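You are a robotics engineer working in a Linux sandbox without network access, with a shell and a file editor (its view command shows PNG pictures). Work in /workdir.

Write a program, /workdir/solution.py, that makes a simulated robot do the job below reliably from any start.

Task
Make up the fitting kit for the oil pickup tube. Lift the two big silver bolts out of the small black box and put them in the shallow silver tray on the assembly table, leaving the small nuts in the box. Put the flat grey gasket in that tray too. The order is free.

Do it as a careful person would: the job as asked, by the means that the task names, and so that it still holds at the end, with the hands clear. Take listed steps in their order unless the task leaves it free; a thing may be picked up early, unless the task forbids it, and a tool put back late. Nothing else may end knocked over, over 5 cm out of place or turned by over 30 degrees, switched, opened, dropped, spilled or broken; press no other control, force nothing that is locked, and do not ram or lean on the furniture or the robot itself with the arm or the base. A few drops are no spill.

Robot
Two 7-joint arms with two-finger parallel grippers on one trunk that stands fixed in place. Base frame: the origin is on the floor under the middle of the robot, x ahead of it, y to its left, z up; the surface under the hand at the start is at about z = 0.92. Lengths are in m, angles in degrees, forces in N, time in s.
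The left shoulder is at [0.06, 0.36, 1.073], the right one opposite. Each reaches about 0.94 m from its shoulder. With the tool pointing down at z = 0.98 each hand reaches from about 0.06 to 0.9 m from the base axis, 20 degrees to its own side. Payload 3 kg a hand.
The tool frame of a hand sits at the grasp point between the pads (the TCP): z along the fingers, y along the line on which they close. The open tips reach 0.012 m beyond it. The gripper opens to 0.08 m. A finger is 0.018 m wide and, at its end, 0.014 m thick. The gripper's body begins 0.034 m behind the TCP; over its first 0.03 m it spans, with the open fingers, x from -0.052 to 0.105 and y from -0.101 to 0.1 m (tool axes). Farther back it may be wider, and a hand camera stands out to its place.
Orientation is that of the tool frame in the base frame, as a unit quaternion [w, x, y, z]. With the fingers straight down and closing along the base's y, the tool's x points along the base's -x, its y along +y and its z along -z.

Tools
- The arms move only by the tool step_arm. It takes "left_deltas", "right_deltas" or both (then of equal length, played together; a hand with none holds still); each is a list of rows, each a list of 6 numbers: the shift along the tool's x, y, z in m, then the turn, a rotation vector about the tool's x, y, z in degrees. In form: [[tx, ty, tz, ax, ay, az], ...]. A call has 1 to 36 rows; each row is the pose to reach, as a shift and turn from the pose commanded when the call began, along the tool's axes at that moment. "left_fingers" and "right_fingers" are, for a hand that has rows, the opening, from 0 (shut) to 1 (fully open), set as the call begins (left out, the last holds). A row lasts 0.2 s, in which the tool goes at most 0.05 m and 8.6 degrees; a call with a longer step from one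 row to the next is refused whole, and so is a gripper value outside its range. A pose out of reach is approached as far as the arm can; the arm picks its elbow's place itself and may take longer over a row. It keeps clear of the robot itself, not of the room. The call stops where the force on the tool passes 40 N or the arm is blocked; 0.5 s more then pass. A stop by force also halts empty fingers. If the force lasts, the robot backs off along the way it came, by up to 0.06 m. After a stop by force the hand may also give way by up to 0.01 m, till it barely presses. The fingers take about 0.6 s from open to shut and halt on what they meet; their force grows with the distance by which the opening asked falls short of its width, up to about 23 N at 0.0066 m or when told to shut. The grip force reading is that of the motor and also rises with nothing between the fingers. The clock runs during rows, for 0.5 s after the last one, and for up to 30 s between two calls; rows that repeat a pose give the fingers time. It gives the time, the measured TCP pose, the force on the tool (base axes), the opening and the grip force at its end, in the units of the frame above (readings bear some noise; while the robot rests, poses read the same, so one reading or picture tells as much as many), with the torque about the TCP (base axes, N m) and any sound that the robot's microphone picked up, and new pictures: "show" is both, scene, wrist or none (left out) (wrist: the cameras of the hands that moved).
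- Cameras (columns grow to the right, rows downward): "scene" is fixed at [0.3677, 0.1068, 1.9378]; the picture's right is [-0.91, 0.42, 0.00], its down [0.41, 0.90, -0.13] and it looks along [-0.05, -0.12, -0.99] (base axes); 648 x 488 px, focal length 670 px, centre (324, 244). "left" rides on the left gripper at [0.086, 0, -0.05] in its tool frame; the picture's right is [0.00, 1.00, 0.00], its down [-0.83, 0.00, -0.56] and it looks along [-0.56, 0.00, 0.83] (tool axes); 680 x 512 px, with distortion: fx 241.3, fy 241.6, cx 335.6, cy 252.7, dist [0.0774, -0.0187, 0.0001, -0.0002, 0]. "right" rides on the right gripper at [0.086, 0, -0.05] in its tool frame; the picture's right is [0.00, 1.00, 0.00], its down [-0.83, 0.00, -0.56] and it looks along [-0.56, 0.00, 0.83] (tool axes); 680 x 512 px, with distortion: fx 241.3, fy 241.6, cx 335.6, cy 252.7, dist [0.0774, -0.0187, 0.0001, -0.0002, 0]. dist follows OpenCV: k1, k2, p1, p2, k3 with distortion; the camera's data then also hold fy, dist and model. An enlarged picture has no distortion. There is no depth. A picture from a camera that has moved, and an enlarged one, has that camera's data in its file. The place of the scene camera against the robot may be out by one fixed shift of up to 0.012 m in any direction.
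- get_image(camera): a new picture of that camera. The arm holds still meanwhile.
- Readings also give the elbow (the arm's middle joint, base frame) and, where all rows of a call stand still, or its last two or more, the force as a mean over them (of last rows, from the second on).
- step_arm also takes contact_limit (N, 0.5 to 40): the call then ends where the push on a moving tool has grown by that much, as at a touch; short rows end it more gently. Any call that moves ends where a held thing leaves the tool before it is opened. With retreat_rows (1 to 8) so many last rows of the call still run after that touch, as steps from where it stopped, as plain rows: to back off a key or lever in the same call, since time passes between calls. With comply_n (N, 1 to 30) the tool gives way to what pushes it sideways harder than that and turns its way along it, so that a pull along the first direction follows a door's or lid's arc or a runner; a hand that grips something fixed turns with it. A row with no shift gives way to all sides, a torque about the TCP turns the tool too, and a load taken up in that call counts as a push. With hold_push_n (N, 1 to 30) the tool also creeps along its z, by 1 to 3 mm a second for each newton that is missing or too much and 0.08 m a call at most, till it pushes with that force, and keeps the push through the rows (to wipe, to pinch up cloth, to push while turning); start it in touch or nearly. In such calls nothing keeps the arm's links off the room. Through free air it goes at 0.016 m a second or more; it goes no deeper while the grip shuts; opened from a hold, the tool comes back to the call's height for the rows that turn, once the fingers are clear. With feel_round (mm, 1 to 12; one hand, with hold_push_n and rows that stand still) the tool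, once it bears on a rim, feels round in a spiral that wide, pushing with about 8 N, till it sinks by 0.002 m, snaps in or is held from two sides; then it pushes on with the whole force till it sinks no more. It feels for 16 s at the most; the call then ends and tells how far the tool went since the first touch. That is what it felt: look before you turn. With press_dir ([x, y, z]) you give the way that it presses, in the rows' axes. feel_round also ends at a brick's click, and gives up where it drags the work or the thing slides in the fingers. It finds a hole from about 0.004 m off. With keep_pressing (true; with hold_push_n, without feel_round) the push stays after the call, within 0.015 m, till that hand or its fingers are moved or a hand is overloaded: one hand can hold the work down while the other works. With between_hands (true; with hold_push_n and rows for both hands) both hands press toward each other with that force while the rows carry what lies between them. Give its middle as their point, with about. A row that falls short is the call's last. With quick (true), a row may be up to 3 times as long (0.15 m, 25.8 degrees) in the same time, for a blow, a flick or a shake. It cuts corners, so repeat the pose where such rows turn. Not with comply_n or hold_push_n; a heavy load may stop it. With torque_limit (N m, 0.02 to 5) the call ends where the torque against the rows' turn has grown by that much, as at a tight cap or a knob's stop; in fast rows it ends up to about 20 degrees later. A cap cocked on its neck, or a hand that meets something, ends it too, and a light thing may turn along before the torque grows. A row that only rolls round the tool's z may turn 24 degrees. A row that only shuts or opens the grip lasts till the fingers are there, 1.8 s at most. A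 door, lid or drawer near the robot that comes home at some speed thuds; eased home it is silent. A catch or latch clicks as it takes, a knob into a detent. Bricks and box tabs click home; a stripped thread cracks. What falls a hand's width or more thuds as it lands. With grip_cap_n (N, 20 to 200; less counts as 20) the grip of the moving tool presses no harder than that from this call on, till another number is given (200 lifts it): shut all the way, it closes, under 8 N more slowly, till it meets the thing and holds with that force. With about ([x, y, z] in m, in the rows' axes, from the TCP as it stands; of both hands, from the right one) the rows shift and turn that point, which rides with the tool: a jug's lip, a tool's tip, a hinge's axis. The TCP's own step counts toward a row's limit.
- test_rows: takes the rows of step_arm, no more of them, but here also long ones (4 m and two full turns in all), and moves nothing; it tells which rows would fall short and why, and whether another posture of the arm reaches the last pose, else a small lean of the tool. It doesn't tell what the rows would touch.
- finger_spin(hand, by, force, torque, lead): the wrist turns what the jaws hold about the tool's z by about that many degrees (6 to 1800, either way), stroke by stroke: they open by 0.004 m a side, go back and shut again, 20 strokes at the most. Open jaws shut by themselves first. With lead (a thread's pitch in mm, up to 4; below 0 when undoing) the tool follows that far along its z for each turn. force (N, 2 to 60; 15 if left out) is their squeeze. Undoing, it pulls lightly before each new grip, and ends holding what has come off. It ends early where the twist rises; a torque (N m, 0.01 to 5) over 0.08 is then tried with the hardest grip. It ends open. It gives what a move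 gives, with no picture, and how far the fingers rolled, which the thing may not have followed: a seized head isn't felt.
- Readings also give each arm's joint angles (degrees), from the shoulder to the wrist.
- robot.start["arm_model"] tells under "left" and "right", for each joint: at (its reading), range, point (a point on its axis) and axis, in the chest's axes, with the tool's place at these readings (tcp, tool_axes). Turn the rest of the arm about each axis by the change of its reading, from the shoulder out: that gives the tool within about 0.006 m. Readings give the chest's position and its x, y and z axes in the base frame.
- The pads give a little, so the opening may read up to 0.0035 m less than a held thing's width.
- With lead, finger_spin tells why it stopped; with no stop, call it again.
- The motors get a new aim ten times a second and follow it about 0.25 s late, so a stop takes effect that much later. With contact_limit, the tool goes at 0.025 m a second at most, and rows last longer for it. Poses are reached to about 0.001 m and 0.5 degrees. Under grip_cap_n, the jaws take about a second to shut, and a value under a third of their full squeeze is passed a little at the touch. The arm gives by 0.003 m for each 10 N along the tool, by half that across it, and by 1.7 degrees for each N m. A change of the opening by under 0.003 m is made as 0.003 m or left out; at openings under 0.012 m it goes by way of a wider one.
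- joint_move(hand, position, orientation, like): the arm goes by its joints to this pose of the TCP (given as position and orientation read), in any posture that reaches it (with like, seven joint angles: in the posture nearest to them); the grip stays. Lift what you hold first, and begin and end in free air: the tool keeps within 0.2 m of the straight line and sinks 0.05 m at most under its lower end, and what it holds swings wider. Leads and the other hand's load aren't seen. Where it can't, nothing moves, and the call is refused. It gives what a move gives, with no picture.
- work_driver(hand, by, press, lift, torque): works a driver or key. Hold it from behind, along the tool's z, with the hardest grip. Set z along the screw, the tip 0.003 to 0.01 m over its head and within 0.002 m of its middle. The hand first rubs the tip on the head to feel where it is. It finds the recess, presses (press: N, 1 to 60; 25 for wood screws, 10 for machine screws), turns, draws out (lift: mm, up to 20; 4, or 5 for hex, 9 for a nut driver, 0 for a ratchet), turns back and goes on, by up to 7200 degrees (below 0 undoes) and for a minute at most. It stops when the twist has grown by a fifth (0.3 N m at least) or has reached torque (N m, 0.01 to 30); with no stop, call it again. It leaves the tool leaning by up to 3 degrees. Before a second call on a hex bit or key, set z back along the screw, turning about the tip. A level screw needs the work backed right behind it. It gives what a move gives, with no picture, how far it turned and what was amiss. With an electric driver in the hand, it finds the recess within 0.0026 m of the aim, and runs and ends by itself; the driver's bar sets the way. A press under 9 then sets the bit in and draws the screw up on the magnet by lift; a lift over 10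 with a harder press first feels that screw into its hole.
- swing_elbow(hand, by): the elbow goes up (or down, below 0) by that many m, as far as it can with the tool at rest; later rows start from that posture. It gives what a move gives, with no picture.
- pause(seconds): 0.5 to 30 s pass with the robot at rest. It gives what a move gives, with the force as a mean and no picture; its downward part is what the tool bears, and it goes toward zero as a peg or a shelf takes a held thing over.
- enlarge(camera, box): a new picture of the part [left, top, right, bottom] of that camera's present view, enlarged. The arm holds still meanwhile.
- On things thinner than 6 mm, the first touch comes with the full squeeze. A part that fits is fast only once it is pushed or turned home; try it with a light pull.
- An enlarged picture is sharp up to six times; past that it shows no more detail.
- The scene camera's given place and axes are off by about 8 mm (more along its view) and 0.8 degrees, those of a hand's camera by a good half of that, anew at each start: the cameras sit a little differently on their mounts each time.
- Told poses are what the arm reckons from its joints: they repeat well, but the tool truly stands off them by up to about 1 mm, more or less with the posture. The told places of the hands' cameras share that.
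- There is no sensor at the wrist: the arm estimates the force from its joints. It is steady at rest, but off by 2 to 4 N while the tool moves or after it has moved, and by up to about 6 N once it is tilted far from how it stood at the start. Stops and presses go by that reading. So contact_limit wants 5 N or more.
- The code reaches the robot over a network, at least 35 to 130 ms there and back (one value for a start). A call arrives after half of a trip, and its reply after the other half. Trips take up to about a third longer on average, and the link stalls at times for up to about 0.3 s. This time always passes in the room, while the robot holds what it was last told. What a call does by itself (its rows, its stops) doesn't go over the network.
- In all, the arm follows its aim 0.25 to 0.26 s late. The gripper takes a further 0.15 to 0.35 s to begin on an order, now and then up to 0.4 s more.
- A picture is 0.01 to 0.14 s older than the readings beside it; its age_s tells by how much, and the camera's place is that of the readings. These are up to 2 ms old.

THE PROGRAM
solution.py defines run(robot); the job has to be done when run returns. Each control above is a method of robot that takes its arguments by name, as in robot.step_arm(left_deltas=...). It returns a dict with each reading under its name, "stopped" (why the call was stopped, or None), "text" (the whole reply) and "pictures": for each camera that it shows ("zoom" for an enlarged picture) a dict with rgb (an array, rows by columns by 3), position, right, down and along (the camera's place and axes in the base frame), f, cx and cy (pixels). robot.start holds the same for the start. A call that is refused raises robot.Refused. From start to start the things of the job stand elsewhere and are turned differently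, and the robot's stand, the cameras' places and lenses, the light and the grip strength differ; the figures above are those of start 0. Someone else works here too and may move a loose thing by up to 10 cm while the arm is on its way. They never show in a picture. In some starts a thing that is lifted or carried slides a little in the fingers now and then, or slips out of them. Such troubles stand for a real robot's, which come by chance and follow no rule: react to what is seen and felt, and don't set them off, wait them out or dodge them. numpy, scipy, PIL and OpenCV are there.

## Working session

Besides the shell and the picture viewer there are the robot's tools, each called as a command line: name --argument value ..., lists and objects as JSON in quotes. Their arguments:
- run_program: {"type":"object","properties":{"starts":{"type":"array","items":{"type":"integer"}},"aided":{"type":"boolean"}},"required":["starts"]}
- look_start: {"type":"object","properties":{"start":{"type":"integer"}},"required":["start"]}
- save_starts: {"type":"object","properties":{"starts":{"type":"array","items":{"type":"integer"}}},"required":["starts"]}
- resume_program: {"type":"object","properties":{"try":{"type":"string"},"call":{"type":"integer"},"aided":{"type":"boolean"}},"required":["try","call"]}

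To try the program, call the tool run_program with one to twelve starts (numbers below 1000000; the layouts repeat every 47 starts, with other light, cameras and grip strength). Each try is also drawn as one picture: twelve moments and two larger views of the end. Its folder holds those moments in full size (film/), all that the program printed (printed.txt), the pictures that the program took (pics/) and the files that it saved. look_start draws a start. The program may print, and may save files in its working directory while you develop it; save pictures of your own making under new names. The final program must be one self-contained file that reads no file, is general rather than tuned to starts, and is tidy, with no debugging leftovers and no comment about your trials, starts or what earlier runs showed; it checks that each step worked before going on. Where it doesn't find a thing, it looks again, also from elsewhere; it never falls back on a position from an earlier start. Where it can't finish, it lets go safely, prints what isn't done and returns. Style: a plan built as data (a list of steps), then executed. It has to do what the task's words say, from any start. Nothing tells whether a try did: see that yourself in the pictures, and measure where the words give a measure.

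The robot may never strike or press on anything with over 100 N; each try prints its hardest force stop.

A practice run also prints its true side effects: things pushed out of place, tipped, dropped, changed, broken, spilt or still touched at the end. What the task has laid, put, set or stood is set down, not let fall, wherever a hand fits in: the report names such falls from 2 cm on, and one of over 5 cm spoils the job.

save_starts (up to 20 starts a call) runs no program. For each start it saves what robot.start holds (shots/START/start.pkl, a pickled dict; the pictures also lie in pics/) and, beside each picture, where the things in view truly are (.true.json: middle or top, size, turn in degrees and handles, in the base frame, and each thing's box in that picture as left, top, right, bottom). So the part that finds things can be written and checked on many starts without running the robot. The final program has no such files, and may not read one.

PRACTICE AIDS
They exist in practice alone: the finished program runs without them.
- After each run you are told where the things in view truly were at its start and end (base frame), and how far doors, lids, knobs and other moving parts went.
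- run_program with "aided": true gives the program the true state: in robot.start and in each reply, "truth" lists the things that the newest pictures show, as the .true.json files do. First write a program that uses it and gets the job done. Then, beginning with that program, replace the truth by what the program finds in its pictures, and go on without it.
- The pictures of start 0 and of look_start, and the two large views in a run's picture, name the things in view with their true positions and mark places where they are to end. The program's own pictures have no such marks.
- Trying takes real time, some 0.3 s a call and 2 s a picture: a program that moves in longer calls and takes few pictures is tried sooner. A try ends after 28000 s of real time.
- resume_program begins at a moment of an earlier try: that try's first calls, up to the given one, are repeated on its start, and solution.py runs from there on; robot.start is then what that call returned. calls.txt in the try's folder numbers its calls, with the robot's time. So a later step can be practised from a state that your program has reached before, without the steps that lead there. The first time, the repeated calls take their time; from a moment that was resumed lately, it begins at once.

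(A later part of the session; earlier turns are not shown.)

View /workdir/dev/ov0.png

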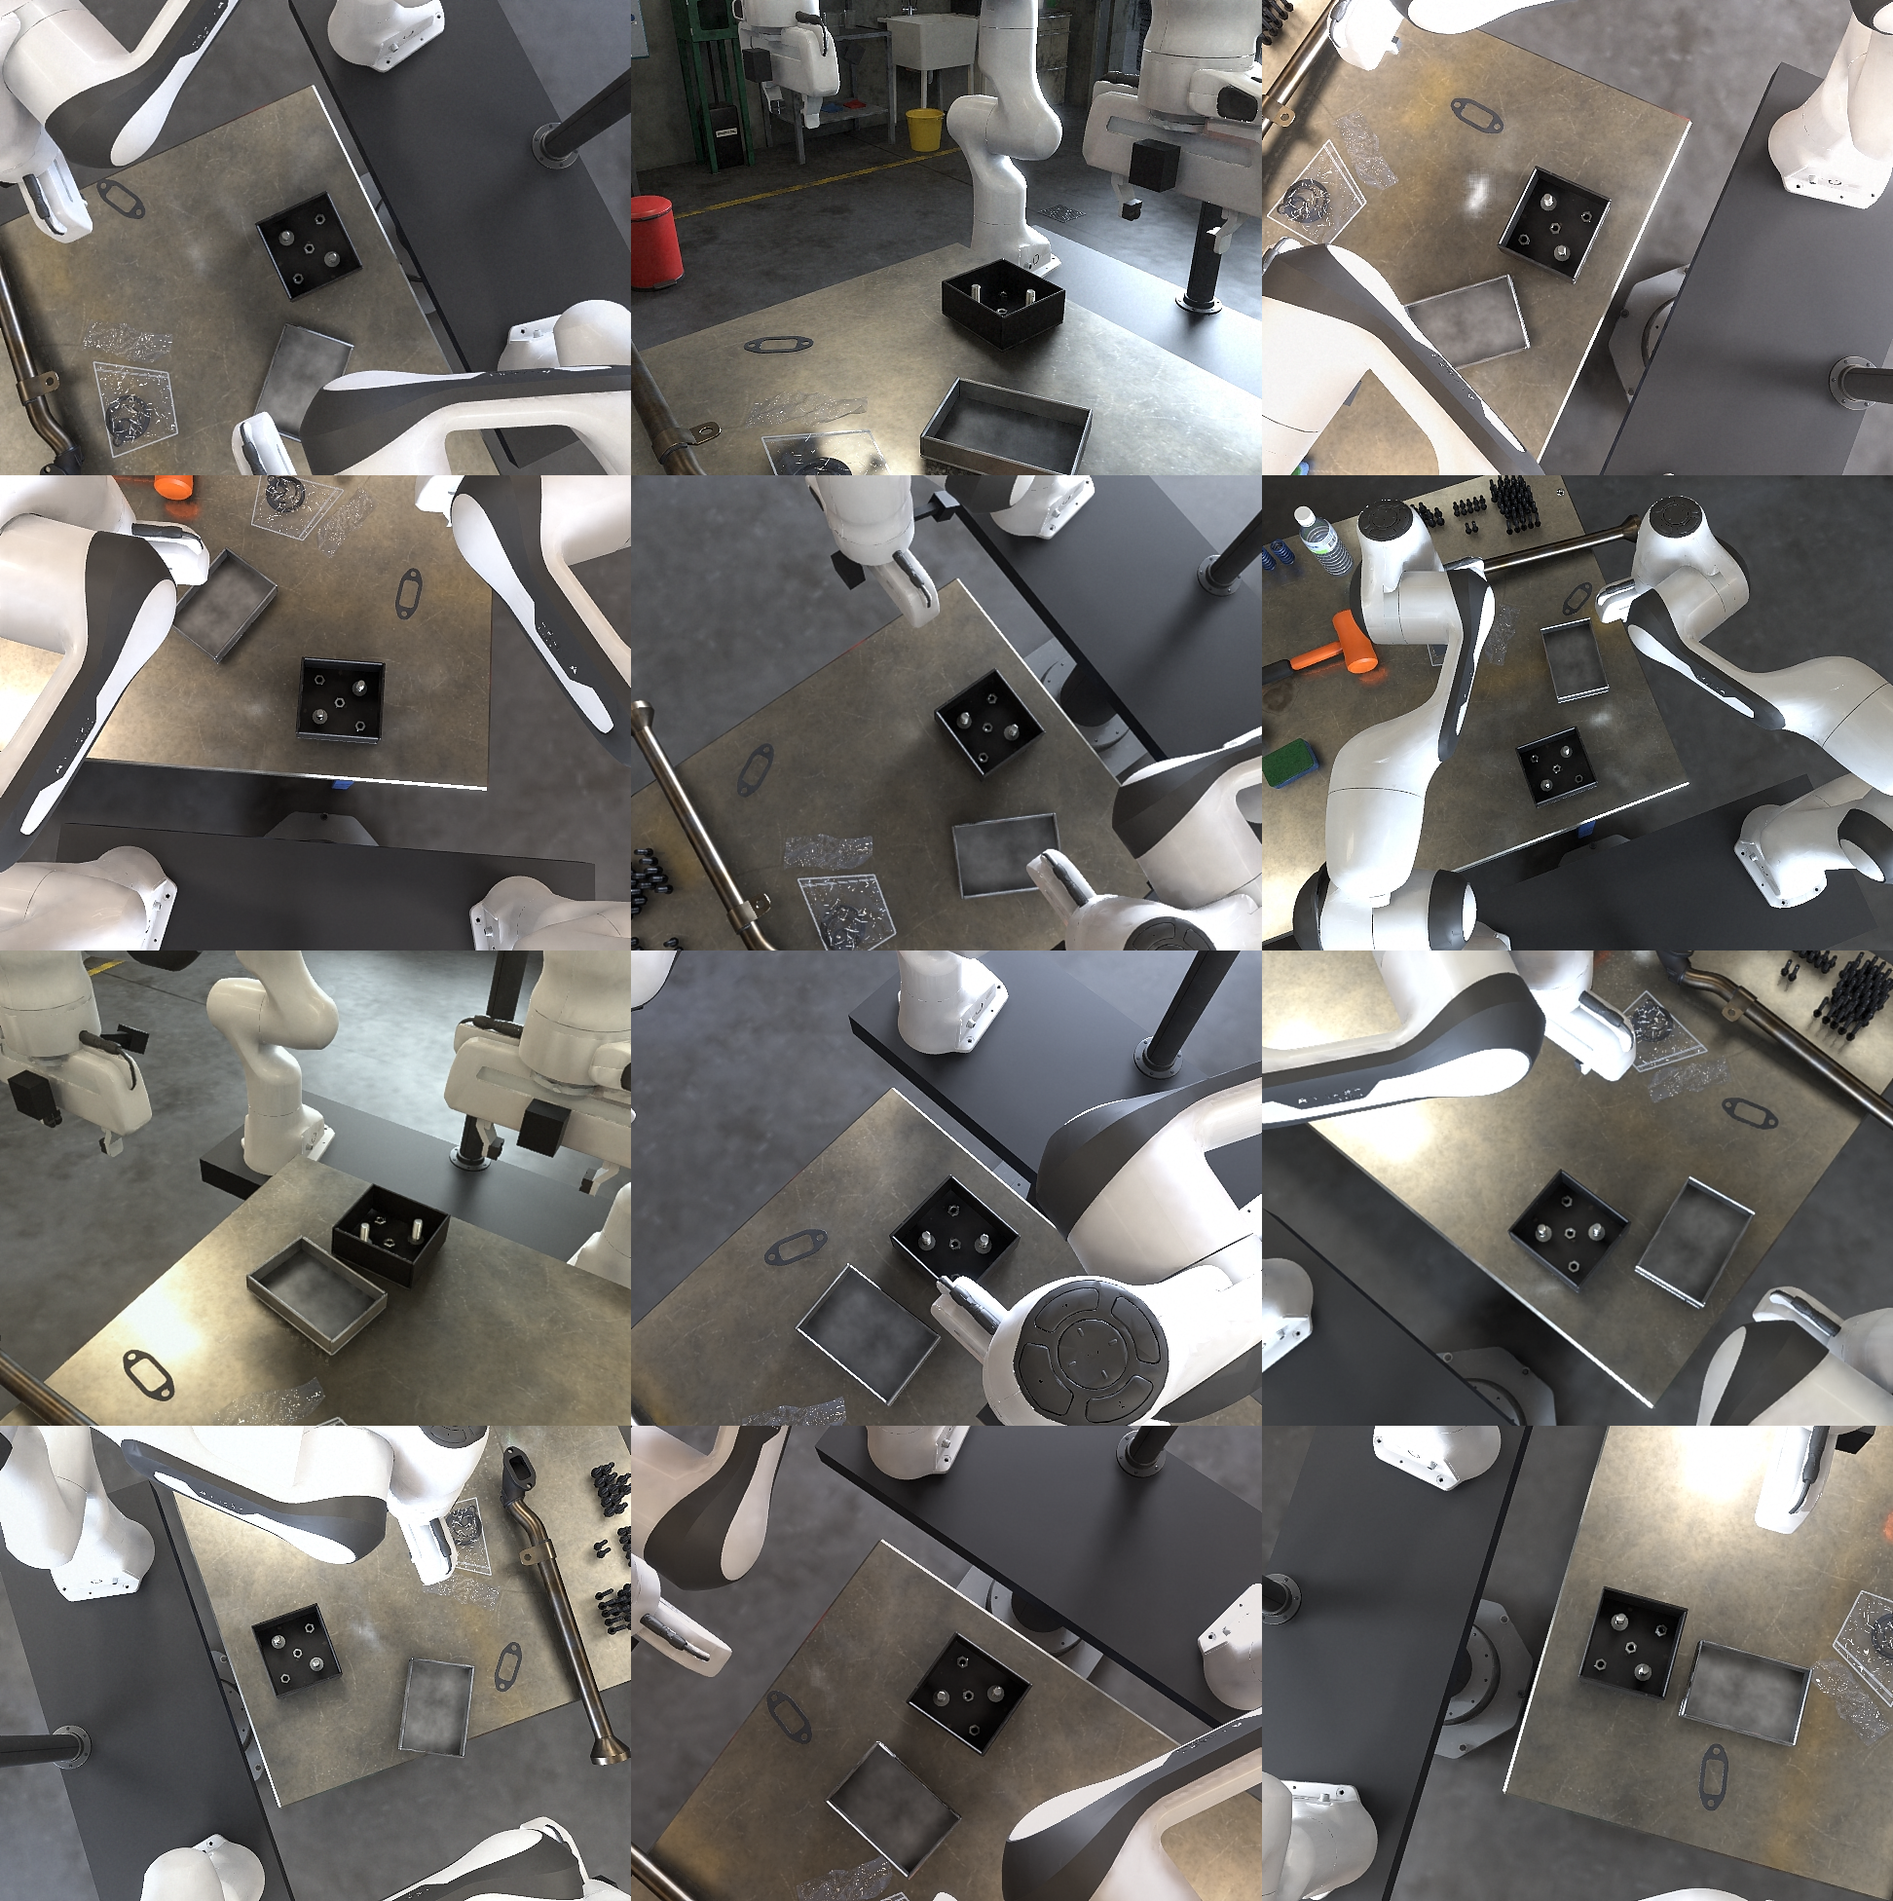

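View /workdir/dev/ov1.png

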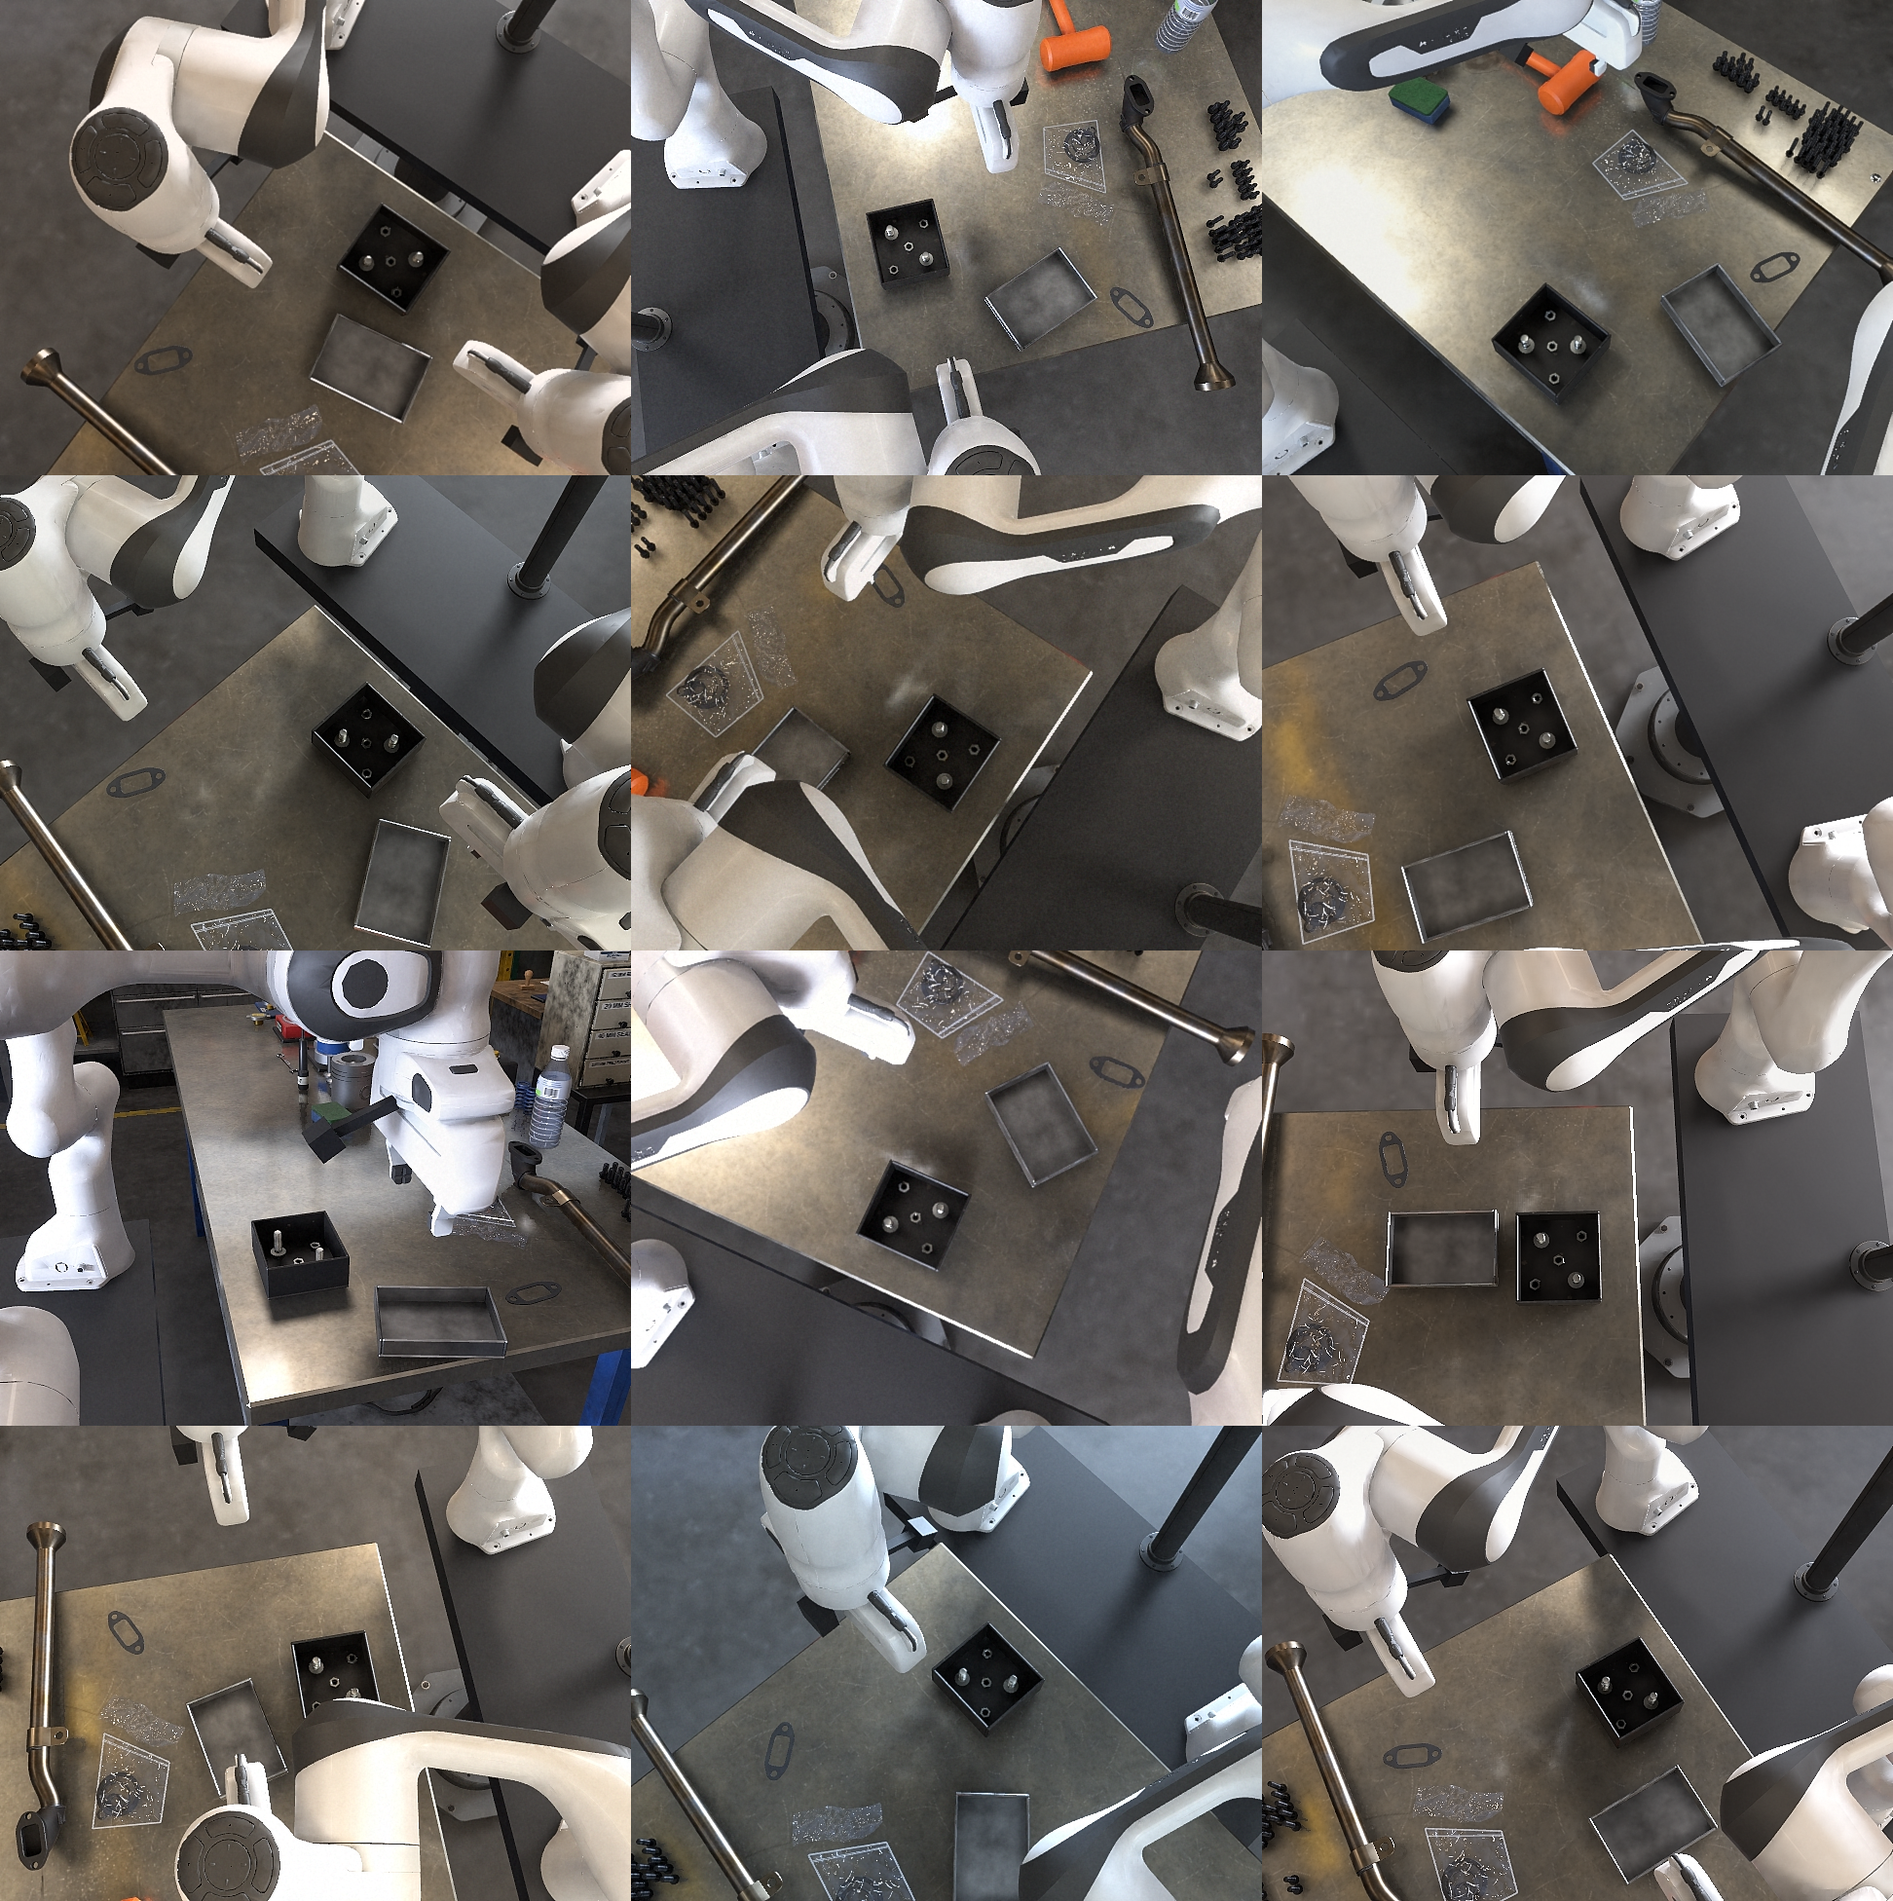

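View /workdir/dev/ov2.png

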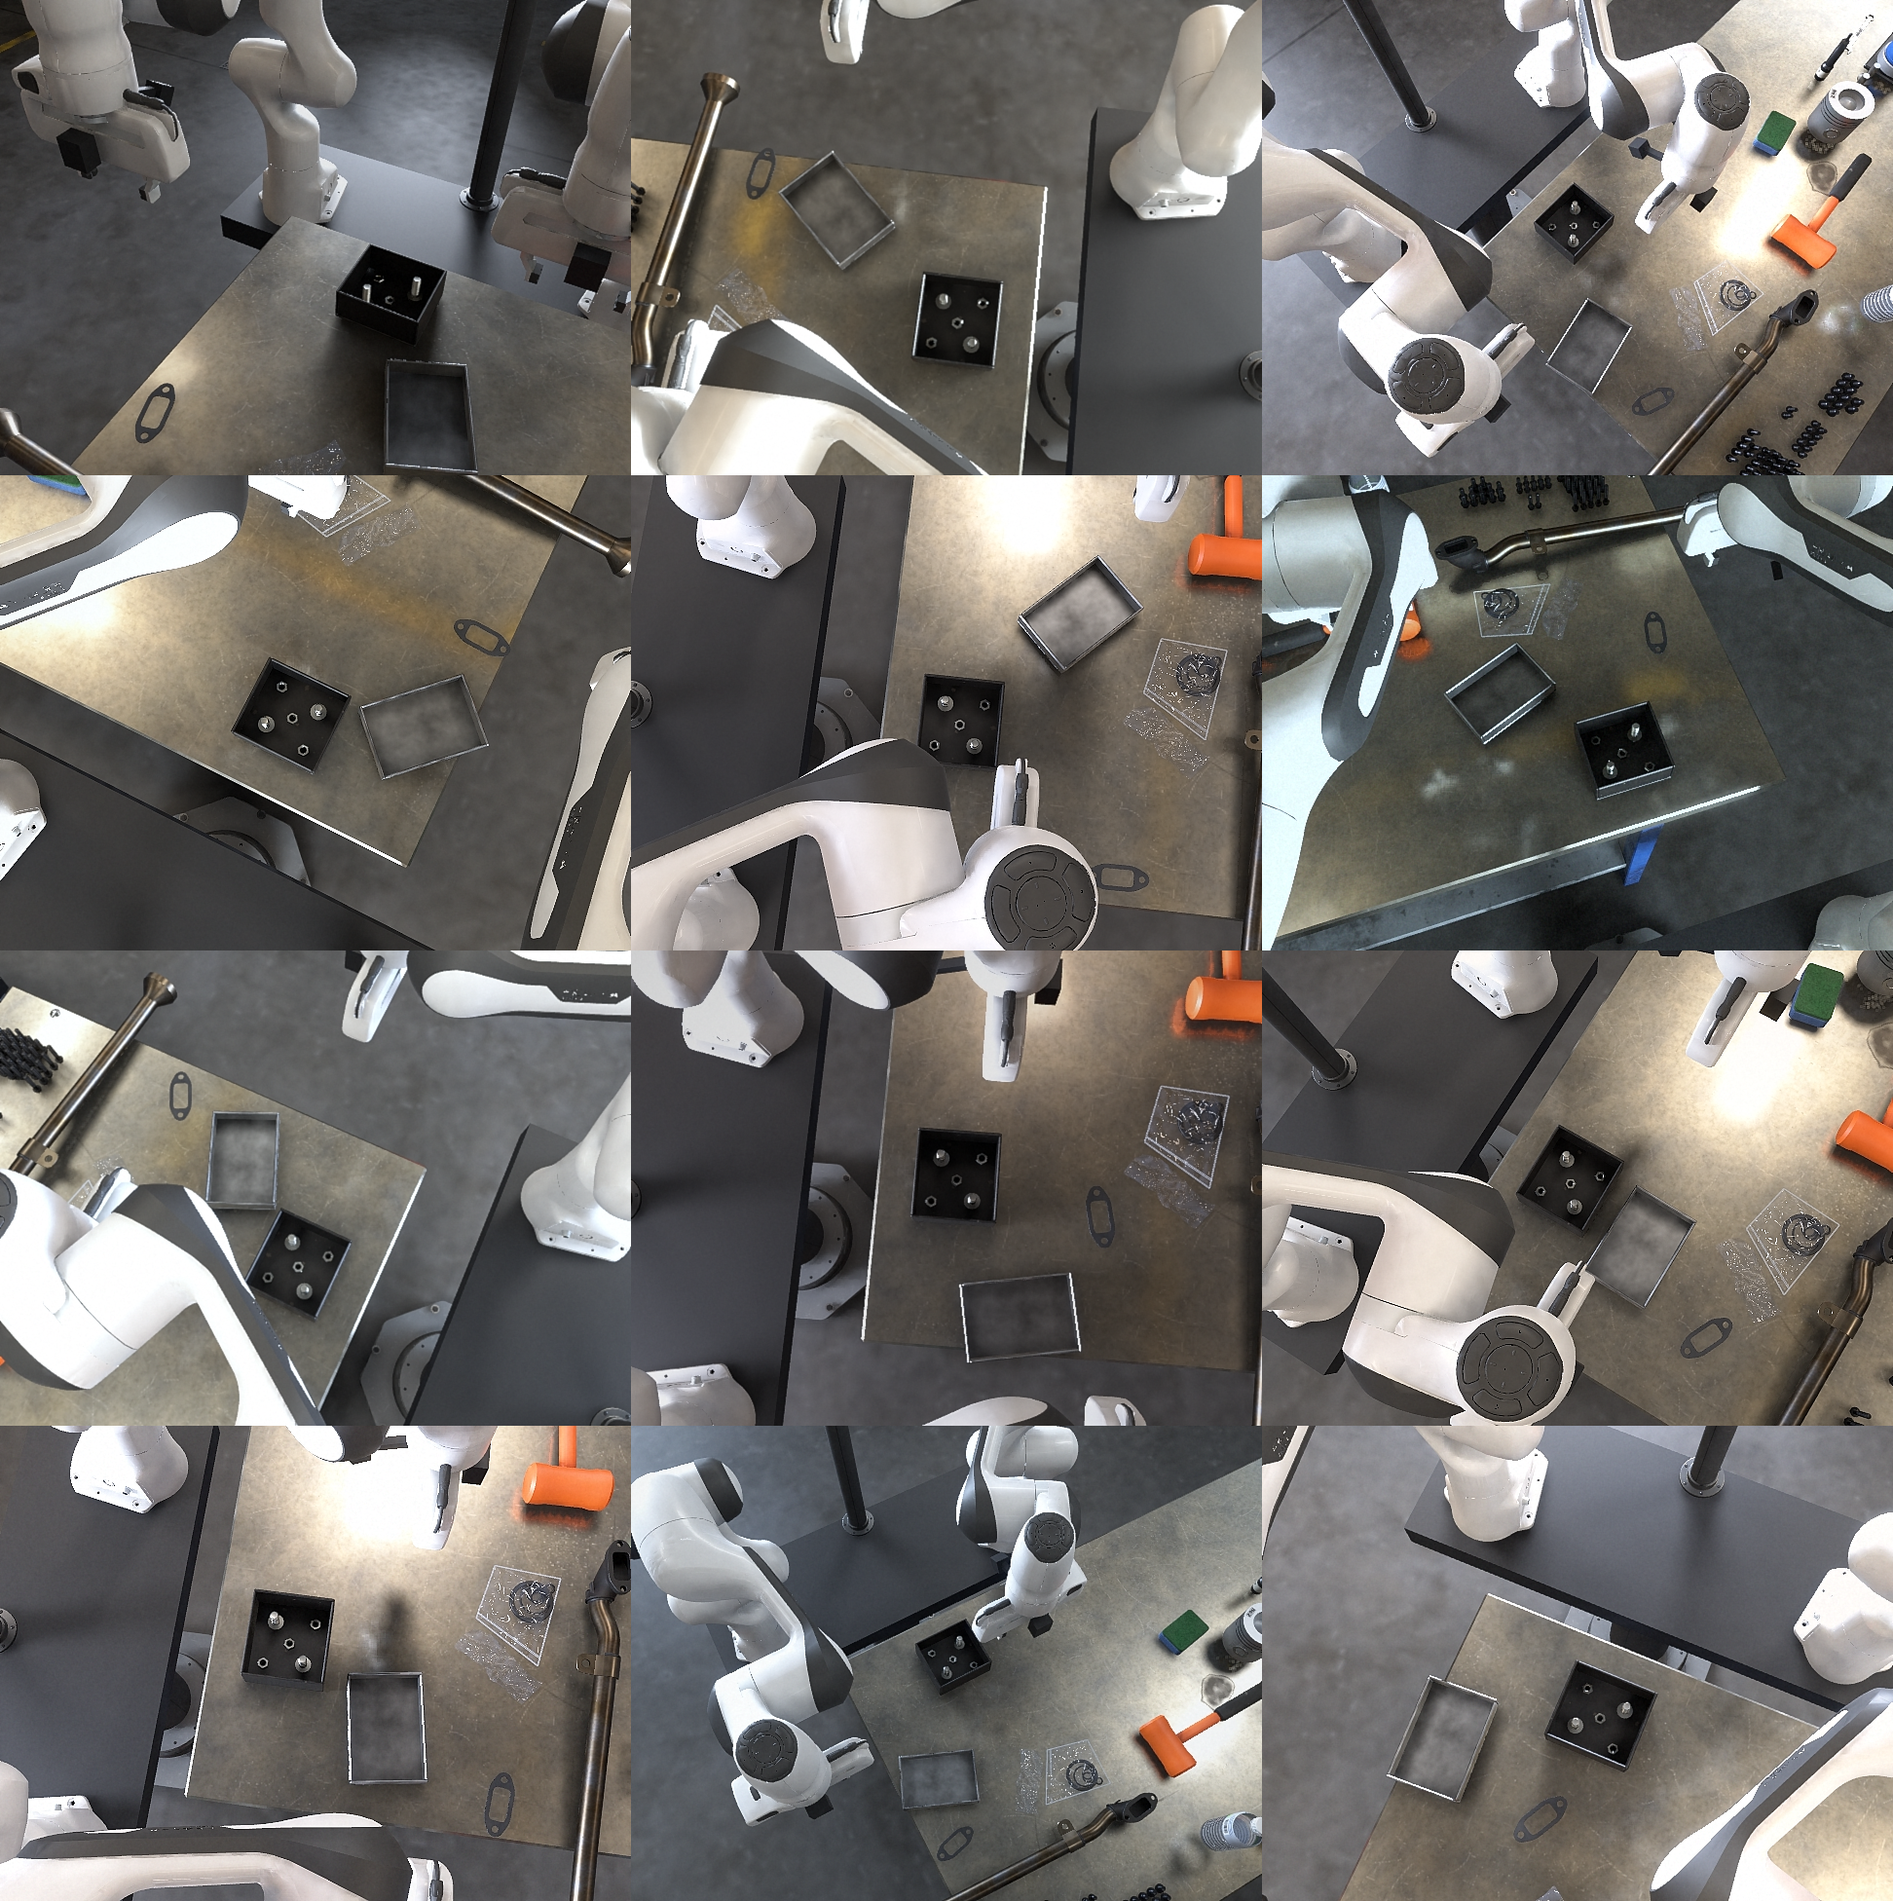

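```bash
cd /workdir; cat > solution.py <<'E'
import numpy as np, os, pickle, sys
from scipy.spatial.transform import Rotation as Rot
DOWN=np.diag([-1.,1,-1])
def down(yaw): return Rot.from_euler('z',yaw,degrees=True).as_matrix()@DOWN
class Arm:
    def __init__(s,robot,side): s.robot=robot; s.side=side; s.last=robot.start
    def pose(s):
        q=s.last[s.side+'_orientation']
        return np.array(s.last[s.side+'_position']),Rot.from_quat([*q[1:],q[0]]).as_matrix()
    def move(s,p,R=None,step=0.04,fingers=None,minrows=1,**kw):
        p0,R0=s.pose()
        if R is None:R=R0
        d=R0.T@(np.array(p)-p0); a=Rot.from_matrix(R0.T@R).as_rotvec(degrees=True)
        n=int(max(minrows,np.ceil(np.linalg.norm(d)/step),np.ceil(np.linalg.norm(a)/8)))
        rows=[[*map(float,d*k/n),*map(float,a*k/n)] for k in range(1,n+1)]
        kw[s.side+'_deltas']=rows
        if fingers is not None: kw[s.side+'_fingers']=fingers/0.08
        s.last=r=s.robot.step_arm(**kw)
        h=s.side
        print(h,np.round(p,4),'->',r['time_s'],r[h+'_position'],r[h+'_ft_force'],r[h+'_grip_width'],r[h+'_finger_force'],r['stopped'])
        return r
    def grip(s,w,**kw):
        kw[s.side+'_deltas']=[[0]*6]*5; kw[s.side+'_fingers']=w/0.08
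        s.last=r=s.robot.step_arm(**kw);h=s.side
        print(h,'grip',w,'->',r['time_s'],r[h+'_position'],r[h+'_ft_force'],r[h+'_grip_width'],r[h+'_finger_force'],r['stopped'])
def proj(c,P):
    v=np.array(P)-c['position'];z=v@c['along'];x=v@c['right']/z;y=v@c['down']/z
    if 'dist' in c:
        r2=x*x+y*y;k=1+c['dist'][0]*r2+c['dist'][1]*r2*r2;x*=k;y*=k
    return c['cx']+c['f']*x,c['cy']+c['f']*y,z
def zoom(robot,cam,P,rad):
    c=robot.get_image(camera=cam)['pictures'][cam]
    u,v,z=proj(c,P);h=rad*c['f']/z
    H,W=c['rgb'].shape[:2]
    box=[int(max(0,u-h)),int(max(0,v-h)),int(min(W,u+h)),int(min(H,v+h))]
    r=robot.enlarge(camera=cam,box=box)
    z=r['pictures']['zoom'];print(cam,box,{k:(v if k!='rgb' else v.shape) for k,v in z.items()})
    return r
def run(robot):
    print(os.getcwd(),os.listdir('.'),os.path.exists('/workdir/dev'),sys.version)
    T=robot.start['truth']; print(type(T), list(T)[:2])
    T=T['things'] if isinstance(T,dict) else T
    bolts=[t for t in T if t['name']=='flange bolt' and t['size'][0]>0.02]
    tray=[t for t in T if t['name']=='parts tray' and t['size'][0]>0.15][0]
    g=[t for t in T if t['name']=='flange gasket'][0]
    L,A=Arm(robot,'left'),Arm(robot,'right')
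    L.move([0.35,0.55,1.25]); print(L.last['text']); print(L.last.keys())
    b=np.mean([t['centre'] for t in bolts],0)
    r=zoom(robot,'scene',b,0.1); print(r['text'],r.keys())
    zoom(robot,'scene',tray['centre'],0.11)
    tc=np.array(tray['centre']); ty=(tray['yaw']+90)%180-90; u=np.array([np.cos(np.radians(ty)),np.sin(np.radians(ty)),0])
    gy=(g['yaw']+90)%180-90; gc=np.array(g['centre']); gu=np.array([np.cos(np.radians(gy)),np.sin(np.radians(gy)),0])
    A.move(gc+gu*0.05+[0,0,0.10],down(gy),fingers=0.06)
    zoom(robot,'right',gc,0.065)
    A.move(gc+[0,0,0.04],down(gy))
    zoom(robot,'right',gc,0.065)
    A.move([*gc[:2],0.928],down(gy),contact_limit=6,step=0.004); print(A.last['text'])
    A.grip(0.06)
    A.grip(0.034)
    zoom(robot,'right',gc,0.055)
    A.move([*gc[:2],1.0],down(gy),step=0.015)
    zoom(robot,'right',A.pose()[0],0.055)
    A.move([*tc[:2],1.02],down(ty-90),step=0.03)
    zoom(robot,'right',tc,0.11)
    A.move([*tc[:2],0.945],down(ty-90),step=0.02)
    A.move([*tc[:2],0.928],down(ty-90),contact_limit=6,step=0.004); print(A.last['text'])
    A.grip(0.048)
    A.move([*tc[:2],1.04],down(ty-90),step=0.02)
    for t,k in zip(bolts,(-1,1)):
        c=np.array(t['centre'])
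        A.move([*c[:2],1.04],down(0),fingers=0.03)
        zoom(robot,'right',b,0.1)
        A.move([*c[:2],0.995],down(0))
        zoom(robot,'right',c,0.05)
        A.move([*c[:2],0.955],down(0),contact_limit=8,step=0.005)
        A.grip(0)
        A.move([*c[:2],1.03],down(0),step=0.02)
        zoom(robot,'right',A.pose()[0],0.04)
        d=tc+k*u*0.05
        A.move([*d[:2],1.03],down(ty),step=0.03)
        A.move([*d[:2],0.963],down(ty),step=0.02)
        A.move([*d[:2],0.948],down(ty),contact_limit=6,step=0.004)
        A.grip(0.035)
        A.move([*d[:2],1.04],down(ty),step=0.02)
    A.move([*(tc+0.04*u)[:2],1.08],down(ty),step=0.02)
    zoom(robot,'right',tc,0.11)
    A.move([0.35,-0.55,1.25],down(0))
    zoom(robot,'scene',tc,0.11)
E
```

```text
(no output)
```

run_program --starts '[0]' --aided true

```text
start 0: the program ran to its end; ended at 64 s after 64 calls; force stops 0; side effects: none; picture: runs/003_start0/film.png
truly, at the start (base frame, m): flange bolt middle [0.365, -0.03, 0.947], turned -90.0 degrees; parts tray middle [0.436, 0.183, 0.935], turned 46.0 degrees; flange bolt middle [0.315, 0.03, 0.947], turned -90.0 degrees; flange gasket middle [0.578, -0.2, 0.921], turned 119.0 degrees; nut middle [0.305, -0.035, 0.928], turned -90.0 degrees; nut middle [0.375, 0.035, 0.928], turned -90.0 degrees; nut middle [0.34, 0.0, 0.928], turned -90.0 degrees; empty plastic bag middle [0.656, 0.012, 0.925], its own corners [[0.611, 0.058, 0.938], [0.587, 0.03, 0.923], [0.696, -0.044, 0.92], [0.725, -0.006, 0.922]], 71% lying open; oil pickup tube middle [0.795, -0.073, 0.938], turned -90.0 degrees; parts tray middle [0.34, 0.0, 0.947], turned -90.0 degrees; sponge middle [0.535, 0.5, 0.936]; long flange bolt middle [0.878, -0.149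, 0.945], turned -56.0 degrees; long flange bolt middle [0.879, -0.133, 0.945], turned -67.0 degrees; long flange bolt middle [0.88, -0.117, 0.945], turned -81.0 degrees; long flange bolt middle [0.879, -0.102, 0.945], turned -76.0 degrees; dead blow mallet middle [0.734, 0.433, 0.951], turned -89.0 degrees
truly, at the end (base frame, m): flange bolt middle [0.401, 0.147, 0.947], turned -46.0 degrees; parts tray middle [0.437, 0.184, 0.935], turned 46.0 degrees; flange bolt middle [0.317, 0.026, 0.947], turned -91.0 degrees; flange gasket middle [0.437, 0.183, 0.925], turned 136.0 degrees; nut middle [0.305, -0.039, 0.928], turned -91.0 degrees; nut middle [0.377, 0.03, 0.928], turned -91.0 degrees; nut middle [0.341, -0.005, 0.928], turned -91.0 degrees; sponge middle [0.535, 0.5, 0.936]; fuel injector middle [0.525, 0.73, 0.995], turned -90.0 degrees; piston middle [0.62, 0.62, 0.972], turned -70.0 degrees; tappet middle [0.607, 0.71, 0.947], turned -90.0 degrees
 1.0894]), 'right': array([0.0062, 1.    , 0.0014]), 'down': array([ 0.8256, -0.0061,  0.5641]), 'along': array([ 0.5641, -0.0023, -0.8257]), 'f': 477.0, 'cx': 416.4, 'cy': 226.2, 'age_s': 0.015, 'rgb': (513, 680, 3)}
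right [0.315 0.03  0.995] -> 43.9 [0.3149, 0.0297, 0.9954] [-0.4, 0.6, -0.1] 0.0304 0.1 None
right [244, 190, 428, 374] {'position': array([0.2288, 0.0296, 1.0466]), 'right': array([-0.0037,  1.    , -0.001 ]), 'down': array([0.8309, 0.0036, 0.5563]), 'along': array([ 0.5563,  0.0012, -0.8309]), 'f': 683.0, 'cx': 338.8, 'cy': 176.2, 'age_s': 0.029, 'rgb': (513, 680, 3)}
right [0.315 0.03  0.955] -> 45.3 [0.3151, 0.0302, 0.9875] [0.4, -0.6, 0.3] 0.0304 0.0 stopped in row 4 (right hand): the force on the tool changed by as much as was asked; the commanded pose now lies on the row's line, as far along as the tool got
right grip 0 -> 47.3 [0.3151, 0.0303, 0.9875] [-0.2, -0.9, 0.0] 0.0 16.3 None
right [0.315 0.03  1.03 ] -> 48.4 [0.3143, 0.0294, 1.0294] [0.4, -1.2, -1.3] 0.0 16.3 None
right [229, 261, 441, 473] {'position': array([0.2275, 0.0294, 1.0806]), 'right': array([2.2e-03, 1.0e+00, 1.0e-04]), 'down': array([ 0.826 , -0.0019,  0.5636]), 'along': array([ 0.5636, -0.0012, -0.826 ]), 'f': 613.8, 'cx': 341.3, 'cy': -20.9, 'age_s': 0.019, 'rgb': (513, 680, 3)}
right [0.4707 0.219  1.03  ] -> 50.9 [0.4714, 0.2192, 1.0311] [-1.4, -2.0, -1.2] 0.0 15.8 None
right [0.4707 0.219  0.963 ] -> 52.2 [0.4705, 0.2194, 0.9633] [-0.4, -0.3, 0.8] 0.0 16.1 None
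right [0.4707 0.219  0.948 ] -> 53.5 [0.4711, 0.2186, 0.9468] [-0.4, 0.8, -0.1] 0.0 16.5 None
right grip 0.035 -> 55.5 [0.471, 0.2185, 0.9468] [-0.5, 0.7, -0.3] 0.035 0.1 None
right [0.4707 0.219  1.04  ] -> 57.0 [0.4711, 0.2185, 1.04] [0.1, -2.3, -0.7] 0.035 0.0 None
right [0.4638 0.2118 1.08  ] -> 58.3 [0.4631, 0.2122, 1.081] [0.3, 0.7, -1.6] 0.035 0.1 None
right [193, 20, 473, 300] {'position': array([0.4037, 0.1499, 1.1324]), 'right': array([-0.7236,  0.6902,  0.0059]), 'down': array([0.5753, 0.5985, 0.5575]), 'along': array([ 0.3813,  0.4069, -0.8301]), 'f': 462.0, 'cx': 344.5, 'cy': 423.0, 'age_s': 0.041, 'rgb': (513, 680, 3)}
right [ 0.35 -0.55  1.25] -> 63.7 [0.3479, -0.5486, 1.2497] [0.2, -2.2, -1.3] 0.035 0.1 None
scene [228, 324, 378, 474] {'position': array([0.3677, 0.1068, 1.9378]), 'right': array([-0.9091,  0.4166,  0.    ]), 'down': array([ 0.4131,  0.9013, -0.1302]), 'along': array([-0.0542, -0.1183, -0.9915]), 'f': 2181.0, 'cx': 392.3, 'cy': -260.3, 'age_s': 0.036, 'rgb': (488, 648, 3)}
```

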